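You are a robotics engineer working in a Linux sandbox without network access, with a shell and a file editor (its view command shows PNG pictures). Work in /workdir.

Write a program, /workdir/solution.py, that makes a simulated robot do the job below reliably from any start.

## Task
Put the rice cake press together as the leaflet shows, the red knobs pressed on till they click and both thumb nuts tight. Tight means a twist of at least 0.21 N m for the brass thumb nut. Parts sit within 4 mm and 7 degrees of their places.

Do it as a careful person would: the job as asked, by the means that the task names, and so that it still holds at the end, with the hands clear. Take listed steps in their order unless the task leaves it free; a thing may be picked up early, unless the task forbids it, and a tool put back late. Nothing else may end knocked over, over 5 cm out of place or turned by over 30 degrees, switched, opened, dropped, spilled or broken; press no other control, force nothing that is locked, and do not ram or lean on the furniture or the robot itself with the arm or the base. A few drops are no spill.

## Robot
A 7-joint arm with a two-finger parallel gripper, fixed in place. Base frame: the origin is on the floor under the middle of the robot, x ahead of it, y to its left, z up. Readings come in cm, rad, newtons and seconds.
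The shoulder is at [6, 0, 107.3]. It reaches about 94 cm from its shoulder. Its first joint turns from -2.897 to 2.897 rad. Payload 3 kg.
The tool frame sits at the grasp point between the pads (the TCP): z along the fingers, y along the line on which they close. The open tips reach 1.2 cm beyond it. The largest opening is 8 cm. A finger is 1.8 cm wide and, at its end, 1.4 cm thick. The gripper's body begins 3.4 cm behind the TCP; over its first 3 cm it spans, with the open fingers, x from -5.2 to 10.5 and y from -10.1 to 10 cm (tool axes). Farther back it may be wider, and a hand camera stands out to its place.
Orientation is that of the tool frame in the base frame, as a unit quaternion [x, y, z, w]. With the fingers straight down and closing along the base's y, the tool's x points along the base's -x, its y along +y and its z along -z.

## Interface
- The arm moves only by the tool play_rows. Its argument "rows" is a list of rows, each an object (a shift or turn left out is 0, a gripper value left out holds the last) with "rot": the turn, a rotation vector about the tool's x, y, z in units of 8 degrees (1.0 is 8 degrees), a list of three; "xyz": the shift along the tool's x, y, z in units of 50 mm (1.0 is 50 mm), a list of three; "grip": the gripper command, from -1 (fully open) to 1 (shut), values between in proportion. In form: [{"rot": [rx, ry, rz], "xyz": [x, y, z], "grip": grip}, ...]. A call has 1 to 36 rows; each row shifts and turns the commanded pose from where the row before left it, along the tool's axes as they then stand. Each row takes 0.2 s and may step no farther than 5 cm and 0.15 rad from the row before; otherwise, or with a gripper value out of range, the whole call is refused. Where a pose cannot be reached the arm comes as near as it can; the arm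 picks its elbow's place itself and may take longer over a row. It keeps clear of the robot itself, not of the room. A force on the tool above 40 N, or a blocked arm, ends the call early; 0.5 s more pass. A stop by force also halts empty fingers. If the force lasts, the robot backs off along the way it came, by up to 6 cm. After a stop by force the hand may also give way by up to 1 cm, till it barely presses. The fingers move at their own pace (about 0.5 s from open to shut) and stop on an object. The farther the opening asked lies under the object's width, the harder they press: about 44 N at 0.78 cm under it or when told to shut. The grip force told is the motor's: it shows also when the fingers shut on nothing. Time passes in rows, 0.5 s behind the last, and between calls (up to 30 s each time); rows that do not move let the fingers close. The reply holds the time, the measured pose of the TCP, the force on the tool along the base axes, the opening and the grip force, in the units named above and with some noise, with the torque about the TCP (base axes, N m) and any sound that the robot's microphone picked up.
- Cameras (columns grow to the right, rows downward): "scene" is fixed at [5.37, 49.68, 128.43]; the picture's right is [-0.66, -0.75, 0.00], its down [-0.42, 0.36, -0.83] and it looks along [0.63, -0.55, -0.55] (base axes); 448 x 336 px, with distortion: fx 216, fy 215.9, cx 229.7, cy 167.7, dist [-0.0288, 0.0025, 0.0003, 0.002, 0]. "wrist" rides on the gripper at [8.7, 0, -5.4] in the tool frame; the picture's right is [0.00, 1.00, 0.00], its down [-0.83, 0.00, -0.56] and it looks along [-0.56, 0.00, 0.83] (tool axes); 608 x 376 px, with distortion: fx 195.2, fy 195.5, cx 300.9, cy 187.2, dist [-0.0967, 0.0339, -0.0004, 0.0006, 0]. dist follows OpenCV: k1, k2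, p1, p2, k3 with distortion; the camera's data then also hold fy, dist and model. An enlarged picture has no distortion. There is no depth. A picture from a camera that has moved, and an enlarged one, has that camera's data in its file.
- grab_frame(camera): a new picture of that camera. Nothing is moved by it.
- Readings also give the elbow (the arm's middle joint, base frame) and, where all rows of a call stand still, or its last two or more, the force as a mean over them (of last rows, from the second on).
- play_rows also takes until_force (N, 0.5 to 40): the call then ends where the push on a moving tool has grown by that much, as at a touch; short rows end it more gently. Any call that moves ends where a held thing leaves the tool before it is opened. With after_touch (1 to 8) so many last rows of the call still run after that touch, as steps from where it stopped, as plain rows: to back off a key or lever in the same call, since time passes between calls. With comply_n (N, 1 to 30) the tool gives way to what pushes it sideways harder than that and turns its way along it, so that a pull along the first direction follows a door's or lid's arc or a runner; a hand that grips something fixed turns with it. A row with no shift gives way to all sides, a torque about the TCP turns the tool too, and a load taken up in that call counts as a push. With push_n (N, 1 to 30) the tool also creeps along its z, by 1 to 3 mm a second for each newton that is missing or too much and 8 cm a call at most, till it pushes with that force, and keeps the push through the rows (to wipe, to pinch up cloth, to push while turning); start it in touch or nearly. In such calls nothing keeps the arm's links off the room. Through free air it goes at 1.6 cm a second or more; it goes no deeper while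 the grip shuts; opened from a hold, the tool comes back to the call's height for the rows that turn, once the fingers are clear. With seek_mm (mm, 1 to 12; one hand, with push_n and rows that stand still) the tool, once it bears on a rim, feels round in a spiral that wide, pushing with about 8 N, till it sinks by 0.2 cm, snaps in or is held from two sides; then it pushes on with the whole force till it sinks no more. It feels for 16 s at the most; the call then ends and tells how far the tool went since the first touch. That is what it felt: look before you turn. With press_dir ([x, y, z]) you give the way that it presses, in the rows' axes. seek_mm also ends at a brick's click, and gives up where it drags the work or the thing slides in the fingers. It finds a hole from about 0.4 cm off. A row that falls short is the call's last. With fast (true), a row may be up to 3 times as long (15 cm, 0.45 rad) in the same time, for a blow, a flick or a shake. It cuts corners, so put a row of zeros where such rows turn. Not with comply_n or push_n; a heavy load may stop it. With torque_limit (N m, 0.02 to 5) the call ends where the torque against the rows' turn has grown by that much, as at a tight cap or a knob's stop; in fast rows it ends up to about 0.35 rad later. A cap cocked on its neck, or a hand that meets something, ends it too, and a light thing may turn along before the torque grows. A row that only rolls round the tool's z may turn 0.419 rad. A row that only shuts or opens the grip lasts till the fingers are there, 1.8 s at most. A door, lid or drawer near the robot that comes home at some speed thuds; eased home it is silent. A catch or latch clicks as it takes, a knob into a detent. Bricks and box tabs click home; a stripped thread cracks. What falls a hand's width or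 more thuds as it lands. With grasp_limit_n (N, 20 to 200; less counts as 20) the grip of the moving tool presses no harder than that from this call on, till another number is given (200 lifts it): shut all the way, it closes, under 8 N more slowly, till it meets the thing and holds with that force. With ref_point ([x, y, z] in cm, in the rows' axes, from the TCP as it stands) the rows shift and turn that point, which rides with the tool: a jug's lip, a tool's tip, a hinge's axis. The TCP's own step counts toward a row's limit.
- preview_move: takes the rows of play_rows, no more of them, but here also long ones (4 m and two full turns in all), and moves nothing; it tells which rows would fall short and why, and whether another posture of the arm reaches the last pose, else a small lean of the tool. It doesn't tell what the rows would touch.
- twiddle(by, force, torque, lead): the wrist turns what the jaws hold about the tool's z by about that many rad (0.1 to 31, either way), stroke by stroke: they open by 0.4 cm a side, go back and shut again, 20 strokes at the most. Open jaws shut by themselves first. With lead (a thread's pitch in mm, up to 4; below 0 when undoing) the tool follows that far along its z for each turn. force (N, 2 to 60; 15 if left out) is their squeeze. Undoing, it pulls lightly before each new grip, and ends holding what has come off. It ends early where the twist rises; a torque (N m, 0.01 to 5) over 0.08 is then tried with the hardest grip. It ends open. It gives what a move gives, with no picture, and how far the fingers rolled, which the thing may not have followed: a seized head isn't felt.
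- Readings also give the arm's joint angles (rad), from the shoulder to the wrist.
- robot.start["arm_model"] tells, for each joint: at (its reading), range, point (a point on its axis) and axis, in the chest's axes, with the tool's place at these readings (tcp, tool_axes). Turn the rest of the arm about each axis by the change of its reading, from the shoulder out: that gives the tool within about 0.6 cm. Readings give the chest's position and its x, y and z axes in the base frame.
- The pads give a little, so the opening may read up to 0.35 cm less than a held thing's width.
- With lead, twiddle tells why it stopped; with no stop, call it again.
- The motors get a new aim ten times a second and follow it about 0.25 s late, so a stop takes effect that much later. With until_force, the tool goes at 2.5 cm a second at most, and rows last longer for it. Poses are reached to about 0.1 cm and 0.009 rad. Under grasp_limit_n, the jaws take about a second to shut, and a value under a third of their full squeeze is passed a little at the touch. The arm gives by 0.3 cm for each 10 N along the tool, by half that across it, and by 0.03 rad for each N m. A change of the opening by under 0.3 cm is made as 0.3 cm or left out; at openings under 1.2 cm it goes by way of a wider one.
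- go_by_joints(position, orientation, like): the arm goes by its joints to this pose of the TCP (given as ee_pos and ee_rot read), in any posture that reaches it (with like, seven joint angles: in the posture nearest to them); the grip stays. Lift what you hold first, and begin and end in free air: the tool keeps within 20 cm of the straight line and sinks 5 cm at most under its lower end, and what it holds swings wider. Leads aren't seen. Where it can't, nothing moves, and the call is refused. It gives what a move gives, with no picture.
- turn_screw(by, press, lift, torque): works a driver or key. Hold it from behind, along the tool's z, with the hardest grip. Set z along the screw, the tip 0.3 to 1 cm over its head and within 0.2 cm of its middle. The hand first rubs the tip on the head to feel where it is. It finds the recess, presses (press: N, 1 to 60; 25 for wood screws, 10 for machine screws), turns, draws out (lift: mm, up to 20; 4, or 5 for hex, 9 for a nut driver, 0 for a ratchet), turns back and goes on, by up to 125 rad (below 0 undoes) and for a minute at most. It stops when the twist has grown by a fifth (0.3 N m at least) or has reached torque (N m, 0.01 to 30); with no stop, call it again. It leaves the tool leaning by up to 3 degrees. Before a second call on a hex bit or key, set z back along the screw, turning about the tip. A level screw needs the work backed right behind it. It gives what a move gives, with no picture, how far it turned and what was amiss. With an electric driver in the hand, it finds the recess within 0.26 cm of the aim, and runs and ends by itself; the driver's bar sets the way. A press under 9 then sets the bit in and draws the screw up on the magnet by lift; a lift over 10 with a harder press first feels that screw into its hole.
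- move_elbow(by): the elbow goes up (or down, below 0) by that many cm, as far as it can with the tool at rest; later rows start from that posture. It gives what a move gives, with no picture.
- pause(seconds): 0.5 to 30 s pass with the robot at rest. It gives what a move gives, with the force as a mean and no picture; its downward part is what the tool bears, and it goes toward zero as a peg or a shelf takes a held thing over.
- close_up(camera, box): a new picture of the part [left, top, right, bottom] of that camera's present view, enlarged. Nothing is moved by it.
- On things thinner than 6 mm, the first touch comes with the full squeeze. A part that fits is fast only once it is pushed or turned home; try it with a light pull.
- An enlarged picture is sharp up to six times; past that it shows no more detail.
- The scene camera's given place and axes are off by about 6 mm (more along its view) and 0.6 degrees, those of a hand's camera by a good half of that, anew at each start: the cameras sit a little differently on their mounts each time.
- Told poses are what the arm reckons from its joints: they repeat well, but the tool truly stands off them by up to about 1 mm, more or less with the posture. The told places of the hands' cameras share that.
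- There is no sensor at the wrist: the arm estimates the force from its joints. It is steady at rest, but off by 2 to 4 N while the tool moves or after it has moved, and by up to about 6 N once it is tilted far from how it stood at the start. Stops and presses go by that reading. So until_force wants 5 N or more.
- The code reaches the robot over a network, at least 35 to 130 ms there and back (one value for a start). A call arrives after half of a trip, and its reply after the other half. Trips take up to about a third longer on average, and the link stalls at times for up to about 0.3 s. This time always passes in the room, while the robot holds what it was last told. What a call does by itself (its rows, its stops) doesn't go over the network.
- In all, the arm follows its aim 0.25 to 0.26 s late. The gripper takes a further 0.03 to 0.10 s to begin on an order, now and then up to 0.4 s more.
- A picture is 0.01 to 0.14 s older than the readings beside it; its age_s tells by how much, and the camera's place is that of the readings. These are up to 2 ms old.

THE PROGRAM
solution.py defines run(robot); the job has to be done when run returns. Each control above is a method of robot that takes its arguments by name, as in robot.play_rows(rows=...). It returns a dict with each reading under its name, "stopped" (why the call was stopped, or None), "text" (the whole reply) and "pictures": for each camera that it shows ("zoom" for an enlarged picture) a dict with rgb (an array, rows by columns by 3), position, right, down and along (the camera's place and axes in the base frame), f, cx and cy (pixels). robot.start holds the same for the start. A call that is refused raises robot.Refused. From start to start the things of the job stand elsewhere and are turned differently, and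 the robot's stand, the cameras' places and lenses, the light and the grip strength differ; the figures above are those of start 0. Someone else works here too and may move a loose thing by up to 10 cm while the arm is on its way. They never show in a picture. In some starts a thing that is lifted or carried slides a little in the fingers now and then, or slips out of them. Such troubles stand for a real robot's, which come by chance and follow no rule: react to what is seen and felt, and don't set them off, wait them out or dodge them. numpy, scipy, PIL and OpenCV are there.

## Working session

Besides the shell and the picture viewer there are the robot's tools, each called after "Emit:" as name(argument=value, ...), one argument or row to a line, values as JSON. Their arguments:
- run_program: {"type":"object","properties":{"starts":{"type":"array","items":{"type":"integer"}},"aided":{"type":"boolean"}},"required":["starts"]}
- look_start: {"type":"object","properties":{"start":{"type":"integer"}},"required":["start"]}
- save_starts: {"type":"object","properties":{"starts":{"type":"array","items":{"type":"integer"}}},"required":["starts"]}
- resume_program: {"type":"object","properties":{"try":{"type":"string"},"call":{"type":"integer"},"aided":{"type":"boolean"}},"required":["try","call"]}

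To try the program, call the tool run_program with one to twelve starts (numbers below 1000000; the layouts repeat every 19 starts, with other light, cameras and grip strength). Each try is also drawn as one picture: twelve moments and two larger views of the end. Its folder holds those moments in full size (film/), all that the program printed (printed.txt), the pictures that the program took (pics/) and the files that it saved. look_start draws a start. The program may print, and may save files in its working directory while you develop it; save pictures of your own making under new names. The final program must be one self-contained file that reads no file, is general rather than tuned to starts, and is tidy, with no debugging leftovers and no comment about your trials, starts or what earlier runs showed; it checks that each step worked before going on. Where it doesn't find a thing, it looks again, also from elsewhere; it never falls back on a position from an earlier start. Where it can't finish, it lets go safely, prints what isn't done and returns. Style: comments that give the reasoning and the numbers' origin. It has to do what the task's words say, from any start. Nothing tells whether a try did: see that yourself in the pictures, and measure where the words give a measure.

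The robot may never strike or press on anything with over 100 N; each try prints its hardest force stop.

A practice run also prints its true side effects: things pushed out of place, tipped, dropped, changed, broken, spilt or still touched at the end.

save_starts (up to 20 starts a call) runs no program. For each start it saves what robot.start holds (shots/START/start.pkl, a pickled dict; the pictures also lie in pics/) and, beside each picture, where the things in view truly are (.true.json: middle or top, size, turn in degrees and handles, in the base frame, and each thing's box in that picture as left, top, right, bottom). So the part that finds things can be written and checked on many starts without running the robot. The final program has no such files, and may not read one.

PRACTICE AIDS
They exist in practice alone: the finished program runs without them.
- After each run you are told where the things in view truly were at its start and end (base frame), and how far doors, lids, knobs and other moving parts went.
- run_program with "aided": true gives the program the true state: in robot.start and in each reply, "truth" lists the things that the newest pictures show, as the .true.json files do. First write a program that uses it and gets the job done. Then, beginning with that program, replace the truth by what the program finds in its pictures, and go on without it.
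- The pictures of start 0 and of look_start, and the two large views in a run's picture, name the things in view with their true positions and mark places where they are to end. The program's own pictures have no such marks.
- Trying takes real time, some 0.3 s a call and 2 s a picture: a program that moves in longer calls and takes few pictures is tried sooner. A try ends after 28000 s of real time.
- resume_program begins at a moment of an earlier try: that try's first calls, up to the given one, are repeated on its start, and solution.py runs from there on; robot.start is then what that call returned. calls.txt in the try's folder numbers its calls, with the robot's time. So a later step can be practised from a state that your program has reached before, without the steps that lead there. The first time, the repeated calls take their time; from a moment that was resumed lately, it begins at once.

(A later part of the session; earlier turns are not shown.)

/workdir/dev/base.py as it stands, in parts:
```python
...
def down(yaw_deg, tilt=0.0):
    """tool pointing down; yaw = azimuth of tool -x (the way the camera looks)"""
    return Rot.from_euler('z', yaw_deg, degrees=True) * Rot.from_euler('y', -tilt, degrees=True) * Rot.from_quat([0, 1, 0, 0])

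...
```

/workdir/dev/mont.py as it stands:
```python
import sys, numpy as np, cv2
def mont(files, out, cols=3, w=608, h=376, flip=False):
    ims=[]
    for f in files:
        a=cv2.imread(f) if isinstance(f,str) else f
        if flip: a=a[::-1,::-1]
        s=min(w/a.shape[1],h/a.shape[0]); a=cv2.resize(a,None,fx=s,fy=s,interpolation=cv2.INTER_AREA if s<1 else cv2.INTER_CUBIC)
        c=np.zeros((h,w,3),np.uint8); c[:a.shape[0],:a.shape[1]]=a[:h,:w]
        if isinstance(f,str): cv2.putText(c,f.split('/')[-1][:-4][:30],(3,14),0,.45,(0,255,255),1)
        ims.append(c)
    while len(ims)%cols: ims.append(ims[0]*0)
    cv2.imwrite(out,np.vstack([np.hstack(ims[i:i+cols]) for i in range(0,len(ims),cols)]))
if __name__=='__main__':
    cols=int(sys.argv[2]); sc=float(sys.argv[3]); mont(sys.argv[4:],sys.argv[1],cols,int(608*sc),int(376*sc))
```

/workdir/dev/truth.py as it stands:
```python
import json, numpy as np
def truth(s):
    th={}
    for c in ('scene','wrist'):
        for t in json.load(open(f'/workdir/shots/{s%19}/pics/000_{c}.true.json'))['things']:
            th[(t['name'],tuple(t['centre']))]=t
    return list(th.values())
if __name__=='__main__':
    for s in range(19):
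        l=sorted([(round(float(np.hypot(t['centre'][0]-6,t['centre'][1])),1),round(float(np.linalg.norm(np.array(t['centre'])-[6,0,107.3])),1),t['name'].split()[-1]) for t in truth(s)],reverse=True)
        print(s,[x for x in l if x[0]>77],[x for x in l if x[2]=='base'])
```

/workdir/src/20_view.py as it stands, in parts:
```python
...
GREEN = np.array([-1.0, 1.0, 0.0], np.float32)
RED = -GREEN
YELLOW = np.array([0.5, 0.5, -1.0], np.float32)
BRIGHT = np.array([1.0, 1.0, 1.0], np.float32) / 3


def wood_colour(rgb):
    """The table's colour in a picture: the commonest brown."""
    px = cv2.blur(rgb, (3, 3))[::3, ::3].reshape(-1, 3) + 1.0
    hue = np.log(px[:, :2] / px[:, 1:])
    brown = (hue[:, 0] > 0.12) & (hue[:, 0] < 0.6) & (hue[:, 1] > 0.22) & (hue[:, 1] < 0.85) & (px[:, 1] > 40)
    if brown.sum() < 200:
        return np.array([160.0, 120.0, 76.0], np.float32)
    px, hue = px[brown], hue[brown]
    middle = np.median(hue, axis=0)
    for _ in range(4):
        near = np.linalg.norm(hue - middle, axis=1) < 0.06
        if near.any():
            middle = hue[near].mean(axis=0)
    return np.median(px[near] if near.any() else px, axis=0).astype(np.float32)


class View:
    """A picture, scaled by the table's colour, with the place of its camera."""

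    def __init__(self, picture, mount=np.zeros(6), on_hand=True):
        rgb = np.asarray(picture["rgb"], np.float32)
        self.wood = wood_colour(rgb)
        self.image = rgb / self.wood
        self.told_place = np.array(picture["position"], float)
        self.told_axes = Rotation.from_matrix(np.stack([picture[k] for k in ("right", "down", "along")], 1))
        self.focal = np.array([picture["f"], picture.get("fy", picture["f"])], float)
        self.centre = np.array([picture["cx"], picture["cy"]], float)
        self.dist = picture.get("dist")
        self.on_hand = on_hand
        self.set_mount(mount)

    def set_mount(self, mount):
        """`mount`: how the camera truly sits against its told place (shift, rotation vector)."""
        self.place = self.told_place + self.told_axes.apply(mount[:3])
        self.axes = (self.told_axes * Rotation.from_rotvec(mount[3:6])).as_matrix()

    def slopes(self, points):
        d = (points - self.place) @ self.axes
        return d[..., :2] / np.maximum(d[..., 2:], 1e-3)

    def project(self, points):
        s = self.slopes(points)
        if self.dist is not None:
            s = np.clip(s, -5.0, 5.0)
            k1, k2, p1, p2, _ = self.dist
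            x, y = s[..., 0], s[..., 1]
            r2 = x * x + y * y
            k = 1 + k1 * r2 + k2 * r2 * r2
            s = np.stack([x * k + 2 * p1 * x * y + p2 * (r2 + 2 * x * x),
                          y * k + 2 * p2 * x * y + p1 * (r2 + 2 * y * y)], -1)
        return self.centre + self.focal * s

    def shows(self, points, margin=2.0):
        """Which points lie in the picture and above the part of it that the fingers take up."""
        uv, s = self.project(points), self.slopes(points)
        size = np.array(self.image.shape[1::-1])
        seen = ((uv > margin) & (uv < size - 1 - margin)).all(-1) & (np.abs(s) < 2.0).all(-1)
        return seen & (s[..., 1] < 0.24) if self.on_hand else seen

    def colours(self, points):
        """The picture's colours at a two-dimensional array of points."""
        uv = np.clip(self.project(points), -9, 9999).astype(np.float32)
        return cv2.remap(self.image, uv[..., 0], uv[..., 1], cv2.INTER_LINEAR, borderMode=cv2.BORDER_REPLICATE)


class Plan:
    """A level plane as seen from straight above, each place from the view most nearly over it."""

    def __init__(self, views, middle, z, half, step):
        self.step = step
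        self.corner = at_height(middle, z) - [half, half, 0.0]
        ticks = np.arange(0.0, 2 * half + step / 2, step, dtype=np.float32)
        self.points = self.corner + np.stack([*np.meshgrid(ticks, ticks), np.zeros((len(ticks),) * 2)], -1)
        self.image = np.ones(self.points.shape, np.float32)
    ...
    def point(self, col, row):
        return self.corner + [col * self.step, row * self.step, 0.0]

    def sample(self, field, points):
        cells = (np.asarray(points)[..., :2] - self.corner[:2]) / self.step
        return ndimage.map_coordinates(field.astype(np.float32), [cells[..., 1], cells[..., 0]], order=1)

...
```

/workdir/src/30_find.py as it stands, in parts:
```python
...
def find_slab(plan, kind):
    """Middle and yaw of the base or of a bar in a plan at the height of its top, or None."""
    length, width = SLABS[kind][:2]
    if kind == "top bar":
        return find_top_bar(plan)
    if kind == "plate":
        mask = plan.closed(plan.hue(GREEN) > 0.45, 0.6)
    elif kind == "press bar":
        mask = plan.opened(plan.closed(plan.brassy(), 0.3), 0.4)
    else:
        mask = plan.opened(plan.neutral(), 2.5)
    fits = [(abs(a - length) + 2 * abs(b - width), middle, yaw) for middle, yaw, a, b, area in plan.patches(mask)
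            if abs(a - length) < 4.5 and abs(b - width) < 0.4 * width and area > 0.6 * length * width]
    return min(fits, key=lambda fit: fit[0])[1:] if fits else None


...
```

```bash
cd /workdir && cat > src/10_head.py <<'E'
"""Puts the rice cake press together as its leaflet shows.

Lengths are in cm, angles in degrees unless said otherwise, places in the base frame. The parts'
sizes were measured in enlarged pictures; where the parts lie is always found by looking.
"""
import itertools

import cv2
import numpy as np
from scipy import ndimage
from scipy.optimize import least_squares
from scipy.spatial.transform import Rotation

UP = np.array([0.0, 0.0, 1.0])
TABLE = 73.0                                # height of the work table's top
SHOULDER = np.array([6.0, 0.0, 107.3])

# A part's own frame has its origin in the middle of its underside, z up and x along a bar.
POST_X = (-15.2, 15.2)
CUP_X = (-10.2, -3.4, 3.4, 10.2)
# flat parts: length, width, thickness, holes as (place along the bar, radius)
SLABS = {
    "base": (35.0, 8.5, 1.0, []),
    "plate": (33.6, 6.0, 1.0, [(x, 0.465) for x in POST_X] + [(x, 2.447) for x in CUP_X]),
    "press bar": (33.6, 3.2, 1.2, [(x, 0.88) for x in POST_X] + [(x, 0.49) for x in CUP_X]),
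    "top bar": (33.6, 2.4, 1.2, [(x, 0.475) for x in POST_X]),
    "holder": (10.0, 4.0, 1.2, []),
}
# round parts: their steps from the foot up, as (radius, height of the step's top)
TURNED = {
    "ring": [(2.39, 2.4)],
    "tamper": [(2.12, 1.6), (0.9, 5.0), (0.4, 7.4)],
    "tube": [(0.8, 10.5)],
    "knob": [(1.09, 1.9)],
    "nut": [(1.5, 1.6)],
    "post": [(0.4, 16.2)],                  # measured from the base's underside
}


def heading(yaw):
    return np.array([np.cos(np.radians(yaw)), np.sin(np.radians(yaw)), 0.0])


def bearing(vector):
    return float(np.degrees(np.arctan2(vector[1], vector[0])))


def azimuth(p):
    return bearing(p - SHOULDER)


def about_z(yaw):
    return Rotation.from_rotvec(np.multiply.outer(np.radians(yaw), UP))


def wrap(angle, low=-180.0, period=360.0):
    return (angle - low) % period + low


def at_height(p, z):
    return np.array([p[0], p[1], z], float)


def flat_distance(a, b):
    return float(np.hypot(a[0] - b[0], a[1] - b[1]))


def height_of(kind):
    return SLABS[kind][2] if kind in SLABS else TURNED[kind][-1][1]


def hand_down(yaw, tilt=0.0):
    """Fingers down. The camera looks toward `yaw`; `tilt` swings the fingertips that way."""
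    return about_z(yaw) * Rotation.from_rotvec(np.multiply.outer(np.radians(180.0 - tilt), [0.0, 1.0, 0.0]))


class Pose:
    """A place and a turn."""

    def __init__(self, place=(0.0, 0.0, 0.0), turn=Rotation.identity()):
        self.place = np.array(place, float)
        self.turn = turn

    def __mul__(self, other):
        return Pose(self.apply(other.place), self.turn * other.turn)

    def apply(self, points):
        return np.asarray(points) @ self.turn.as_matrix().T + self.place

    def inv(self):
        return Pose(-self.turn.inv().apply(self.place), self.turn.inv())

    def shifted(self, by):
        return Pose(self.place + by, self.turn)

    def nudged(self, twist):
        """Shifted and turned in its own axes by six numbers (cm and rad)."""
        return self * Pose(twist[:3], Rotation.from_rotvec(twist[3:]))

    def axis(self, index):
        return self.turn.as_matrix()[:, index]

    @property
    def yaw(self):
        """Read off the y axis, which stays level when the hand tilts."""
        return wrap(bearing(self.axis(1)) - 90.0)


def standing(place, yaw=0.0):
    return Pose(place, about_z(yaw))
E
python3 - <<'E'
import re
s=open('/workdir/src/20_view.py').read()
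a=s.index('class View:'); b=s.index('class Plan:')
new='''class View:
    """A picture, scaled by the table's colour, with the pose of its camera (right, down, along)."""

    def __init__(self, picture, camera, wood, tool=None):
        self.image = np.asarray(picture["rgb"], np.float32) / wood
        self.camera = camera
        self.tool = tool                    # where the hand stood, if the camera rides on it
        self.focal = np.array([picture["f"], picture.get("fy", picture["f"])], float)
        self.centre = np.array([picture["cx"], picture["cy"]], float)
        self.dist = picture.get("dist")

    @property
    def place(self):
        return self.camera.place

    def slopes(self, points):
        d = (points - self.place) @ self.camera.turn.as_matrix()
        return d[..., :2] / np.maximum(d[..., 2:], 1e-3)

    def project(self, points):
        s = self.slopes(points)
        if self.dist is not None:
            s = np.clip(s, -5.0, 5.0)
            k1, k2, p1, p2, _ = self.dist
            x, y = s[..., 0], s[..., 1]
            r2 = x * x + y * y
            k = 1 + k1 * r2 + k2 * r2 * r2
            s = np.stack([x * k + 2 * p1 * x * y + p2 * (r2 + 2 * x * x),
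                          y * k + 2 * p2 * x * y + p1 * (r2 + 2 * y * y)], -1)
        return self.centre + self.focal * s

    def grain(self, points):
        """The size of a pixel at these points."""
        return ((points - self.place) @ self.camera.axis(2)) / self.focal[0]

    def holds(self, points, margin=2.0):
        """Which points lie within the picture's frame."""
        uv = self.project(points)
        size = np.array(self.image.shape[1::-1])
        return ((uv > margin) & (uv < size - 1 - margin) & (np.abs(self.slopes(points)) < 2.0)).all(-1)

    def shows(self, points):
        """Which points lie in the picture and above the part of it that the fingers take up."""
        seen = self.holds(points)
        return seen if self.tool is None else seen & (self.slopes(points)[..., 1] < 0.24)

    def colours(self, points):
        """The picture's colours at a two-dimensional array of points."""
        return sample(self.image, self.project(points))


'''
s=s[:a]+new+s[b:]
s=s.replace('''def wood_colour(rgb):''','''def sample(image, pixels):
    pixels = np.clip(pixels, -9, 9999).astype(np.float32)
    return cv2.remap(image, pixels[..., 0], pixels[..., 1], cv2.INTER_LINEAR, borderMode=cv2.BORDER_REPLICATE)


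def told_pose(picture):
    axes = np.stack([picture[name] for name in ("right", "down", "along")], 1)
    return Pose(picture["position"], Rotation.from_matrix(axes))


def wood_colour(rgb):''').replace("px = cv2.blur(rgb, (3, 3))","px = cv2.blur(np.asarray(rgb, np.float32), (3, 3))")
s=s.replace("BRIGHT = np.array([1.0, 1.0, 1.0], np.float32) / 3\n","BRIGHT = np.array([1.0, 1.0, 1.0], np.float32) / 3\nANY = np.zeros(3, np.float32)               # stands for a change of any colour, either way\n")
open('/workdir/src/20_view.py','w').write(s)
E
cat > src/40_fit.py <<'E'


# ---------------------------------------------------------------- measuring things by their edges

# An edge is a row of points, each with the edge's direction, the direction across it and the
# colour mix that falls off that way: an array of shape (points, 4, 3) in the part's own frame.

def rim(radius, z, mix=ANY, x=0.0, hole=False):
    angles = np.linspace(0, 2 * np.pi, int(np.clip(30 * radius, 24, 60)), endpoint=False)
    out = np.stack([np.cos(angles), np.sin(angles), 0 * angles], 1)
    return np.stack([radius * out + [x, 0, z], np.cross(UP, out), -out if hole else out, 0 * out + mix], 1)


def straight(start, end, out, mix=ANY, spacing=0.25):
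    start, end = np.array(start, float), np.array(end, float)
    length = np.linalg.norm(end - start)
    points = np.linspace(start, end, max(3, int(length / spacing)))
    return np.stack(np.broadcast_arrays(points, (end - start) / length, np.array(out, float), mix), 1)


def flanks(radius, low, high, eye, mix=ANY, spacing=0.12):
    """The two outlines of an upright cylinder as seen from `eye`."""
    away = np.hypot(eye[0], eye[1])
    if away < radius + 2.0:
        return np.zeros((0, 4, 3))
    outs = [heading(bearing(eye) + side * np.degrees(np.arccos(radius / away))) for side in (-1, 1)]
    return np.vstack([straight(radius * o + low * UP, radius * o + high * UP, o, mix, spacing) for o in outs])


def facing(edges, eye):
    """How far the wall under each point of a top edge is turned to the eye, as a slope."""
    sight = eye - edges[:, 0]
    return (sight * edges[:, 2]).sum(1) / np.abs(sight[:, 2])


def slab_edges(kind, eye):
    length, width, top, holes = SLABS[kind]
    mix = {"plate": GREEN, "press bar": YELLOW}.get(kind, ANY)
    x, y = length / 2, width / 2
    edges = np.vstack([straight([0.2 - x, s * y, top], [x - 0.2, s * y, top], [0, s, 0], mix) for s in (-1, 1)]
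                      + [straight([s * x, 0.2 - y, top], [s * x, y - 0.2, top], [s, 0, 0], mix) for s in (-1, 1)])
    # Where a wall shows, its foot makes a second edge close by; so only edges over a hidden wall
    # count. Small holes are dark all over and count whole.
    edges = [edges[facing(edges, eye) < 0.01]]
    for at, radius in holes:
        hole = rim(radius, top, BRIGHT if radius < 1 else mix, at, hole=True)
        edges.append(hole if radius < 1 else hole[facing(hole, eye) < 0.01])
    return np.vstack(edges)


def edges_of(kind, eye):
    """The edges of a part that show from `eye`, which is given in the part's frame."""
    if kind in SLABS:
        return slab_edges(kind, eye)
    if kind == "cup":                       # one of the plate's large holes, from the plate's underside
        return rim(2.447, 1.0, GREEN, hole=True)
    if kind == "ring":
        return np.vstack([rim(2.39, 2.4), rim(2.19, 2.4)])
    if kind == "tamper":
        return np.vstack([rim(2.12, 1.6), rim(0.9, 5.0), rim(0.2, 7.4), flanks(2.12, 0.2, 1.5, eye),
                          flanks(0.4, 5.6, 7.0, eye)])
    if kind == "tube":
        return np.vstack([rim(0.8, 10.41), rim(0.46, 10.41), flanks(0.8, 0.2, 10.2, eye)])
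    if kind == "knob":
        crown = rim(1.09, 1.55, RED)
        foot = rim(1.09, 0.0, RED)
        return np.vstack([crown[facing(crown, eye) < 0.02], foot[facing(foot, eye) > 0.02],
                          flanks(1.09, 0.1, 1.4, eye, RED)])
    if kind == "nut":
        return np.vstack([rim(1.46, 1.6), rim(0.42, 1.6, BRIGHT, hole=True)])
    return np.vstack([rim(0.3, 16.2), rim(0.4, 16.1)])      # a post's flat tip and its chamfer


class Trace:
    """The edges of a part at a supposed pose, laid over one picture."""

    def __init__(self, view, kind, pose):
        edges = edges_of(kind, pose.inv().apply(view.place))
        edges = edges[view.holds(pose.apply(edges[:, 0]))]
        self.view, self.points, self.mix = view, edges[:, 0], edges[:, 3]
        self.pixels, along, out = (view.project(pose.apply(self.points + 0.01 * d))
                                   for d in (0, edges[:, 1], edges[:, 2]))
        across = (along - self.pixels)[:, ::-1] * [1, -1]
        across *= np.where((across * (out - self.pixels)).sum(1) < 0, -1, 1)[:, None]
        self.across = across / (np.linalg.norm(across, axis=1)[:, None] + 1e-9)
        self.grain = view.grain(pose.apply(self.points))
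        self.found = np.zeros(len(edges), bool)

    def fall(self, change):
        """How well a change of colour (points, samples, 3) suits each point."""
        signed = np.einsum("psc,pc->ps", change, self.mix)
        return np.where(self.mix.any(1)[:, None], signed, np.linalg.norm(change, axis=2) * 0.6)

    def score(self, pose, shifts, step):
        """For each shift of the part, how much of an edge lies under the points."""
        blur = max(0.8, 0.6 * step / np.median(self.grain))
        image = cv2.GaussianBlur(self.view.image, (0, 0), blur)
        pixels = self.view.project(pose.apply(self.points)[:, None] + shifts)
        side = 1.2 * blur * self.across[:, None]
        fall = self.fall(sample(image, pixels - side) - sample(image, pixels + side))
        return (fall / (np.abs(fall) + 0.2)).sum(0)

    def snap(self, reach):
        """Moves each point to the best edge within `reach` of it, the nearer the better."""
        span = np.maximum(reach / self.grain, 2.5)
        ticks = np.linspace(-1.5, 1.5, 61)
        offsets = span[:, None] * ticks
        profile = sample(self.view.image, self.pixels[:, None] + offsets[..., None] * self.across[:, None])
        sigma = max(0.9 / np.median(span), 0.08) / 0.05
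        fall = self.fall(-2.5 * sigma * ndimage.gaussian_filter1d(profile, sigma, axis=1, order=1))
        peak = (fall >= np.roll(fall, 1, 1)) & (fall > np.roll(fall, -1, 1)) & (np.abs(ticks) <= 1)
        best = (np.sqrt(np.maximum(fall, 0)) * peak * np.exp(-ticks ** 2)).argmax(1).clip(1, 59)
        rows = np.arange(len(best))
        a, b, c = (fall[rows, best + k] for k in (-1, 0, 1))
        between = np.clip((c - a) / (2 * (2 * b - a - c) + 1e-9), -1, 1)
        self.pixels = self.pixels + (span * (ticks[best] + 0.05 * between))[:, None] * self.across
        self.found = peak[rows, best] & (b > 0.05)      # the table's grain stays under 0.05
        return self

    def misses(self, pose):
        """How far each edge that was found lies from the part's own."""
        miss = ((self.view.project(pose.apply(self.points)) - self.pixels) * self.across).sum(1)
        return (miss * self.grain)[self.found]

    def support(self, pose):
        """The share of the part's edges that the picture bears out."""
        near = np.abs(self.misses(pose)) < np.maximum(0.025, self.grain[self.found])
        return near.sum() / max(len(self.points), 20)


def shifts_in(first, second, half, step):
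    ticks = np.arange(-half, half + step / 2, step)
    return (ticks[:, None, None] * first + ticks[None, :, None] * second).reshape(-1, 3)


def fit(views, kind, pose, free, shifts=None, step=0.05, reaches=(0.1, 0.06, 0.04)):
    """Fits a part's edges to pictures; returns its pose and how well they bear it out.

    `free` numbers the shifts and turns (in the part's axes) that may change. `shifts`, spaced by
    `step`, are tried first, since the edges are followed only as far as the first of `reaches`.
    """
    traces = [trace for trace in (Trace(view, kind, pose) for view in views) if len(trace.points) > 10]
    if not traces:
        return pose, 0.0
    if shifts is not None:
        pose = pose.shifted(shifts[sum(trace.score(pose, shifts, step) for trace in traces).argmax()])
    basis = np.eye(6)[list(free)]
    for reach in reaches:
        traces = [trace.snap(reach) for trace in (Trace(view, kind, pose) for view in views) if len(trace.points) > 10]
        if sum(trace.found.sum() for trace in traces) < 12:
            return pose, 0.0

        def misses(x):
            # The last terms hold still whatever the edges leave open.
            moved = pose.nudged(x @ basis)
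            return np.concatenate([trace.misses(moved) for trace in traces] + [0.05 * x])

        pose = pose.nudged(least_squares(misses, np.zeros(len(basis)), loss="cauchy", f_scale=reach / 4,
                                         x_scale="jac", max_nfev=8).x @ basis)
    return pose, float(np.mean([trace.support(pose) for trace in traces]))


def calibrate(views, mount, plate):
    """Finds how the camera sits on the hand from pictures of the resting plate taken all round it.

    Returns the mount, the plate's pose and the support of the worst picture.
    """
    basis = np.eye(6)[[0, 1, 5]]

    def placed(x):
        for view in views:
            view.camera = view.tool * mount.nudged(x[:6])
        return plate.nudged(x[6:] @ basis)

    for reach in (1.4, 0.7, 0.3, 0.15, 0.08):
        placed(np.zeros(9))
        traces = [Trace(view, "plate", plate).snap(reach) for view in views]

        def misses(x):
            moved = placed(x)
            return np.concatenate([trace.misses(moved) for trace in traces] + [0.01 * x])

        x = least_squares(misses, np.zeros(9), loss="cauchy", f_scale=reach / 4, x_scale="jac", max_nfev=15).x
        plate, mount = placed(x), mount.nudged(x[:6])
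    return mount, plate, min(trace.support(plate) for trace in traces)
E
cat > dev/lib.py <<'E'
import glob, pickle, sys, os, json, time
sys.path.insert(0,'/workdir/dev')
from truth import truth
from mont import mont
for f in sorted(glob.glob('/workdir/src/*.py')): exec(compile(open(f).read(),f,'exec'),globals())
np.set_printoptions(suppress=True,linewidth=200,precision=3)
S=[0,1,3,4,5,7,8,9,11,14,15,18]
M0=Pose([8.66,0,-5.37],Rotation.from_matrix(np.array([[0,1,0],[-.827,0,-.5622],[-.5622,0,.827]]).T))
def survey(s): return pickle.load(open(f'/workdir/runs/010_start{s}/survey.pkl','rb'))
def frame(s):
    g=[t for t in truth(s) if 'green' in t['name']][0]; c=np.array(g['centre']); y=g['yaw']+90
    if heading(y)@c<0: y+=180
    return c,wrap(y)
def show(img): return (img*np.array([160,120,76])).clip(0,255).astype(np.uint8)[...,::-1].copy()
def mkview(p,r,mount,wood):
    t=told_pose(p)*M0.inv()
    if r is not None: t=Pose(r['ee_pos'],t.turn)
    return View(p,t*mount,wood,t)
def overlay(v,kind,pose,k=1):
    im=show(v.image); im=cv2.resize(im,None,fx=k,fy=k,interpolation=cv2.INTER_CUBIC); t=Trace(v,kind,pose)
    for p in t.pixels: cv2.circle(im,tuple(np.round((p+.5)*k-.5).astype(int).tolist()),1,(255,0,255),-1)
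    return im
E
cat > dev/t3.py <<'E'
from lib import *
for s in S:
    L=survey(s); wood=np.median([wood_colour(p['rgb']) for t,p,r in L if t=='survey'],0); c,y=frame(s); t0=time.time()
    vs=[mkview(p,r,M0,wood) for t,p,r in L if t=='cal']
    m,pl,sup=calibrate(vs,M0,standing(at_height(c,73)+[.4,-.5,0],y+91))
    d=M0.inv()*m; print(s,d.place*10,d.turn.as_rotvec()*1e3,(pl.place-c)[:2],round(sup,2),round(time.time()-t0,2), np.array([np.linalg.norm(fit([v],'plate',pl,(0,1,5))[0].place-pl.place)*10 for v in vs]))
E
cd dev && python3 t3.py
```

```text
0 [-3.994 -0.151  0.137] [-2.794  1.681  6.542] [0.029 0.003] 1.0 0.27 [0.062 0.092 0.291 0.015 0.326 0.145]
1 [-1.347  0.267 -6.299] [ 1.231  4.537 -6.551] [ 0.135 -0.042] 0.99 0.3 [0.518 0.273 0.076 0.165 0.231 0.206]
3 [-0.66   2.523 -5.437] [1.822 2.777 0.405] [-0.062 -0.037] 1.0 0.26 [0.124 0.112 0.253 0.351 0.205 0.119]
4 [1.647 2.944 3.133] [-4.855 -0.053 -1.264] [ 0.05  -0.009] 1.0 0.24 [0.091 0.13  0.321 0.2   0.094 0.094]
5 [-1.605  0.604  3.607] [ 1.702  1.942 -2.507] [0.043 0.   ] 1.0 0.22 [0.131 0.138 0.071 0.135 0.139 0.145]
7 [-1.271 -2.668 -3.758] [-0.854  0.495 -5.055] [ 0.002 -0.092] 1.0 0.21 [0.025 0.093 0.244 0.104 0.071 0.007]
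8 [ 3.344 -3.945  5.677] [-0.557  4.264  3.732] [0.029 0.02 ] 1.0 0.22 [0.207 0.313 0.341 0.06  0.322 0.09 ]
9 [ 1.102  0.076 -0.604] [2.824 2.011 6.821] [-0.028  0.057] 1.0 0.22 [0.046 0.248 0.1   0.013 0.111 0.32 ]
11 [ 4.006  2.404 -4.916] [ 3.163 -3.795 -1.95 ] [ 0.012 -0.008] 1.0 0.24 [0.073 0.116 0.134 0.033 0.166 0.177]
14 [-2.019  0.872 -3.426] [ 0.626 -5.085  0.005] [ 0.03  -0.017] 0.99 0.23 [0.207 0.442 0.19  0.313 0.058 0.055]
15 [ 0.716 -0.151 -3.677] [-7.418  2.608  4.25 ] [-0.021 -0.063] 1.0 0.25 [0.078 0.021 0.391 0.025 0.158 0.063]
18 [ 1.445  1.742 -3.987] [ 2.858 -0.167 -2.731] [-0.105  0.017] 0.97 0.23 [0.303 0.073 0.162 0.059 0.16  0.125]
```

```bash
cd /workdir/dev && sed 's/mkview(p,r,M0,wood)/mkview(p,None,M0,wood)/' t3.py > t3b.py && python3 t3b.py; cat > t4.py <<'E'
from lib import *
log = pickle.load(open('/workdir/runs/009_start13/geo.pkl','rb'))
wood=np.median([wood_colour(l[2]['rgb']) for l in log[:30]],0)
vs=[mkview(l[2],None,M0,wood) for l in log[:30:3]]
m,pl,sup=calibrate(vs,M0,standing([38.7,29.7,73],-48)); print(m.place,sup)
ims=[]
for tag,kind,z,c in (('ring','ring',73,None),('tamper','tamper',73,None),('tube','tube',74.2,None),('knob','knob',73,None),('post','post',73,None),('yellow','press bar',73,([33.4,24.9,73],-45)),('wooden','top bar',73,([28.8,20.9,73],-49))):
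    for l in [l for l in log if l[0]==tag]:
        v=mkview(l[2],None,m,wood); t0=time.time()
        p0=standing(at_height(l[1],z)+[.2,-.3,0]) if c is None else standing(np.array(c[0])+[.2,-.2,0],c[1])
        p,s=fit([v],kind,p0,(0,1) if c is None else (0,1,5),shifts_in(heading(0),heading(90),.8,.05))
        print(kind,p.place,round(p.yaw,2),round(s,2),round(time.time()-t0,2)); ims.append(overlay(v,kind,p))
mont(ims[:22],'/workdir/v/a.png',4,456,284)
E
python3 t4.py
```

```text
0 [-4.037  0.306  0.108] [-1.367  2.616  1.007] [ 0.09  -0.098] 1.0 0.23 [0.38  0.139 0.054 0.05  0.18  0.086]
1 [-1.489  0.476 -6.165] [ 1.837  4.914 -9.496] [0.203 0.065] 0.99 0.24 [0.37  0.107 0.164 0.038 0.169 0.129]
3 [-0.66   3.443 -5.298] [ 5.206  2.944 -1.102] [-0.103  0.086] 1.0 0.21 [0.099 0.104 0.197 0.113 0.02  0.045]
4 [1.334 3.932 3.186] [-1.889  1.841 -5.308] [0.113 0.066] 1.0 0.23 [0.186 0.049 0.099 0.248 0.048 0.204]
5 [-1.353  1.947  3.855] [5.674 0.694 1.055] [-0.024 -0.076] 1.0 0.21 [0.032 0.081 0.143 0.197 0.094 0.08 ]
7 [-1.937 -3.734 -4.01 ] [ -4.897   3.937 -12.608] [ 0.069 -0.123] 1.0 0.24 [0.219 0.109 0.243 0.196 0.248 0.085]
8 [ 3.451 -4.552  5.493] [-2.705  5.595 -2.084] [ 0.083 -0.038] 1.0 0.22 [0.216 0.027 0.192 0.05  0.281 0.094]
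9 [ 0.643  0.297 -0.496] [3.655 4.559 2.567] [-0.159  0.074] 1.0 0.23 [0.116 0.034 0.171 0.033 0.382 0.056]
11 [ 3.938  2.318 -4.834] [ 2.53  -2.869 -3.044] [ 0.036 -0.106] 1.0 0.22 [0.133 0.126 0.172 0.133 0.188 0.325]
14 [-2.636 -0.04  -3.727] [-2.414 -0.661 -9.756] [-0.075  0.021] 1.0 0.2 [0.081 0.086 0.031 0.143 0.266 0.044]
15 [ 1.478  0.856 -3.289] [-3.803  0.42   6.303] [-0.013  0.037] 1.0 0.23 [0.004 0.14  0.14  0.055 0.319 0.345]
18 [ 1.253  1.091 -3.853] [ 0.619  0.267 -3.353] [-0.134 -0.11 ] 0.93 0.25 [0.55  0.034 0.388 0.033 0.178 0.326]
[ 8.468 -0.042 -4.518] 0.9363636363636364
ring [12.292 37.689 73.   ] 0.0 0.6 0.04
ring [12.331 37.683 73.   ] 0.0 0.82 0.03
ring [12.348 37.64  73.   ] 0.0 0.65 0.03
ring [12.384 37.693 73.   ] 0.0 0.71 0.03
tamper [52.304 12.715 73.   ] 0.0 0.89 0.02
tamper [52.345 12.746 73.   ] 0.0 0.78 0.03
tamper [52.289 12.709 73.   ] 0.0 0.78 0.03
tamper [52.301 12.684 73.   ] 0.0 0.86 0.03
tube [22.3   58.675 74.2  ] 0.0 1.0 0.01
tube [22.282 58.64  74.2  ] 0.0 0.94 0.04
tube [22.33  58.627 74.2  ] 0.0 0.75 0.05
tube [22.33  58.689 74.2  ] 0.0 0.67 0.04
knob [54.282  6.778 73.   ] 0.0 1.0 0.01
knob [54.317  6.846 73.   ] 0.0 0.92 0.02
knob [54.275  6.83  73.   ] 0.0 1.0 0.01
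knob [54.312  6.78  73.   ] 0.0 1.0 0.02
post [34.119 48.752 73.   ] 0.0 1.0 0.01
post [34.108 48.768 73.   ] 0.0 0.85 0.02
post [34.13 48.76 73.  ] 0.0 0.79 0.02
post [56.656 28.321 73.   ] 0.0 1.0 0.01
post [56.63  28.325 73.   ] 0.0 0.94 0.01
post [56.678 28.36  73.   ] 0.0 0.85 0.02
press bar [33.399 24.956 73.   ] -44.81 0.98 0.04
press bar [33.387 24.915 73.   ] -44.86 0.98 0.03
press bar [33.356 24.937 73.   ] -44.72 0.99 0.03
press bar [33.357 24.928 73.   ] -44.94 0.9 0.03
top bar [28.935 20.978 73.   ] -48.74 0.9 0.03
top bar [28.854 20.839 73.   ] -48.96 0.7 0.03
top bar [28.841 20.882 73.   ] -48.59 0.84 0.03
top bar [28.799 20.828 73.   ] -48.51 0.84 0.02
```

View /workdir/v/a.png

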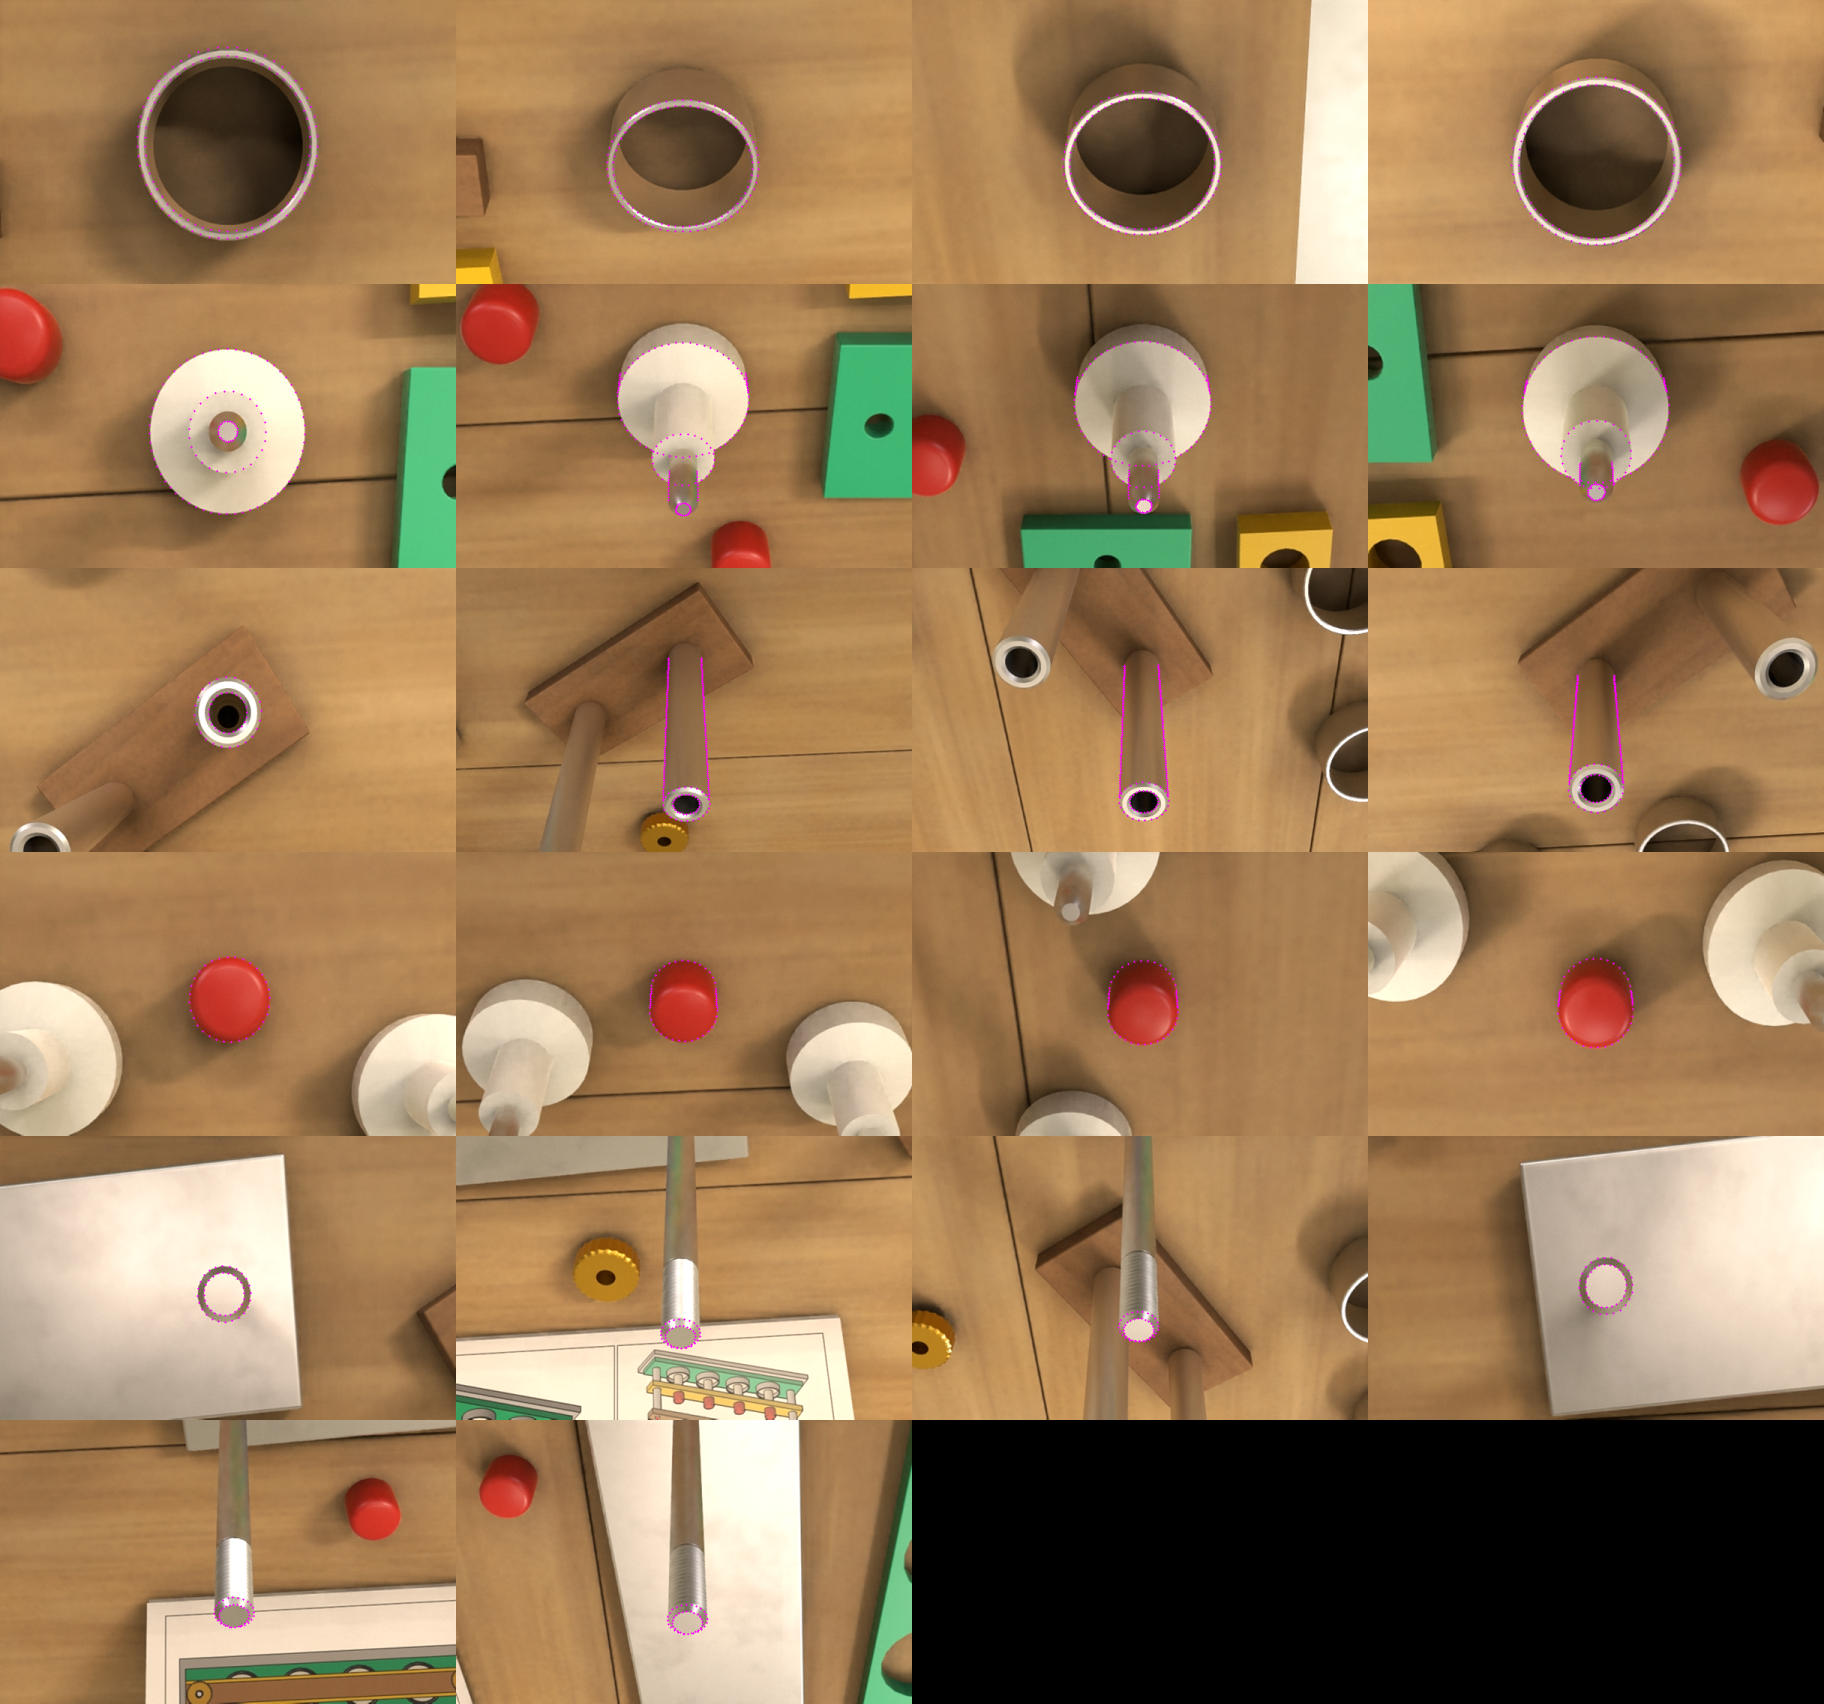

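```bash
cd /workdir/dev; python3 - <<'E'
from lib import *
ims=[]
for s in (0,7,8,15,1,11,3,14):
    c,y=frame(s); L=survey(s); wood=np.median([wood_colour(p['rgb']) for t,p,r in L if t=='survey'],0)
    vs=[mkview(p,r,M0,wood) for t,p,r in L if t in('survey',)]
    pl=Plan(vs,c,74.2,75,.2); r=cv2.GaussianBlur(pl.hue(RED),(0,0),1); im=np.clip(128+r*500,0,255).astype(np.uint8); im[~pl.seen]=0
    M=cv2.getRotationMatrix2D((375,375),y+90,1); im=cv2.warpAffine(im,M,(750,750))[230:490,::-1]
    ims.append(cv2.cvtColor(im,cv2.COLOR_GRAY2BGR))
mont(ims,'/workdir/v/a.png',2,750,260)
E
```

```text
(no output)
```

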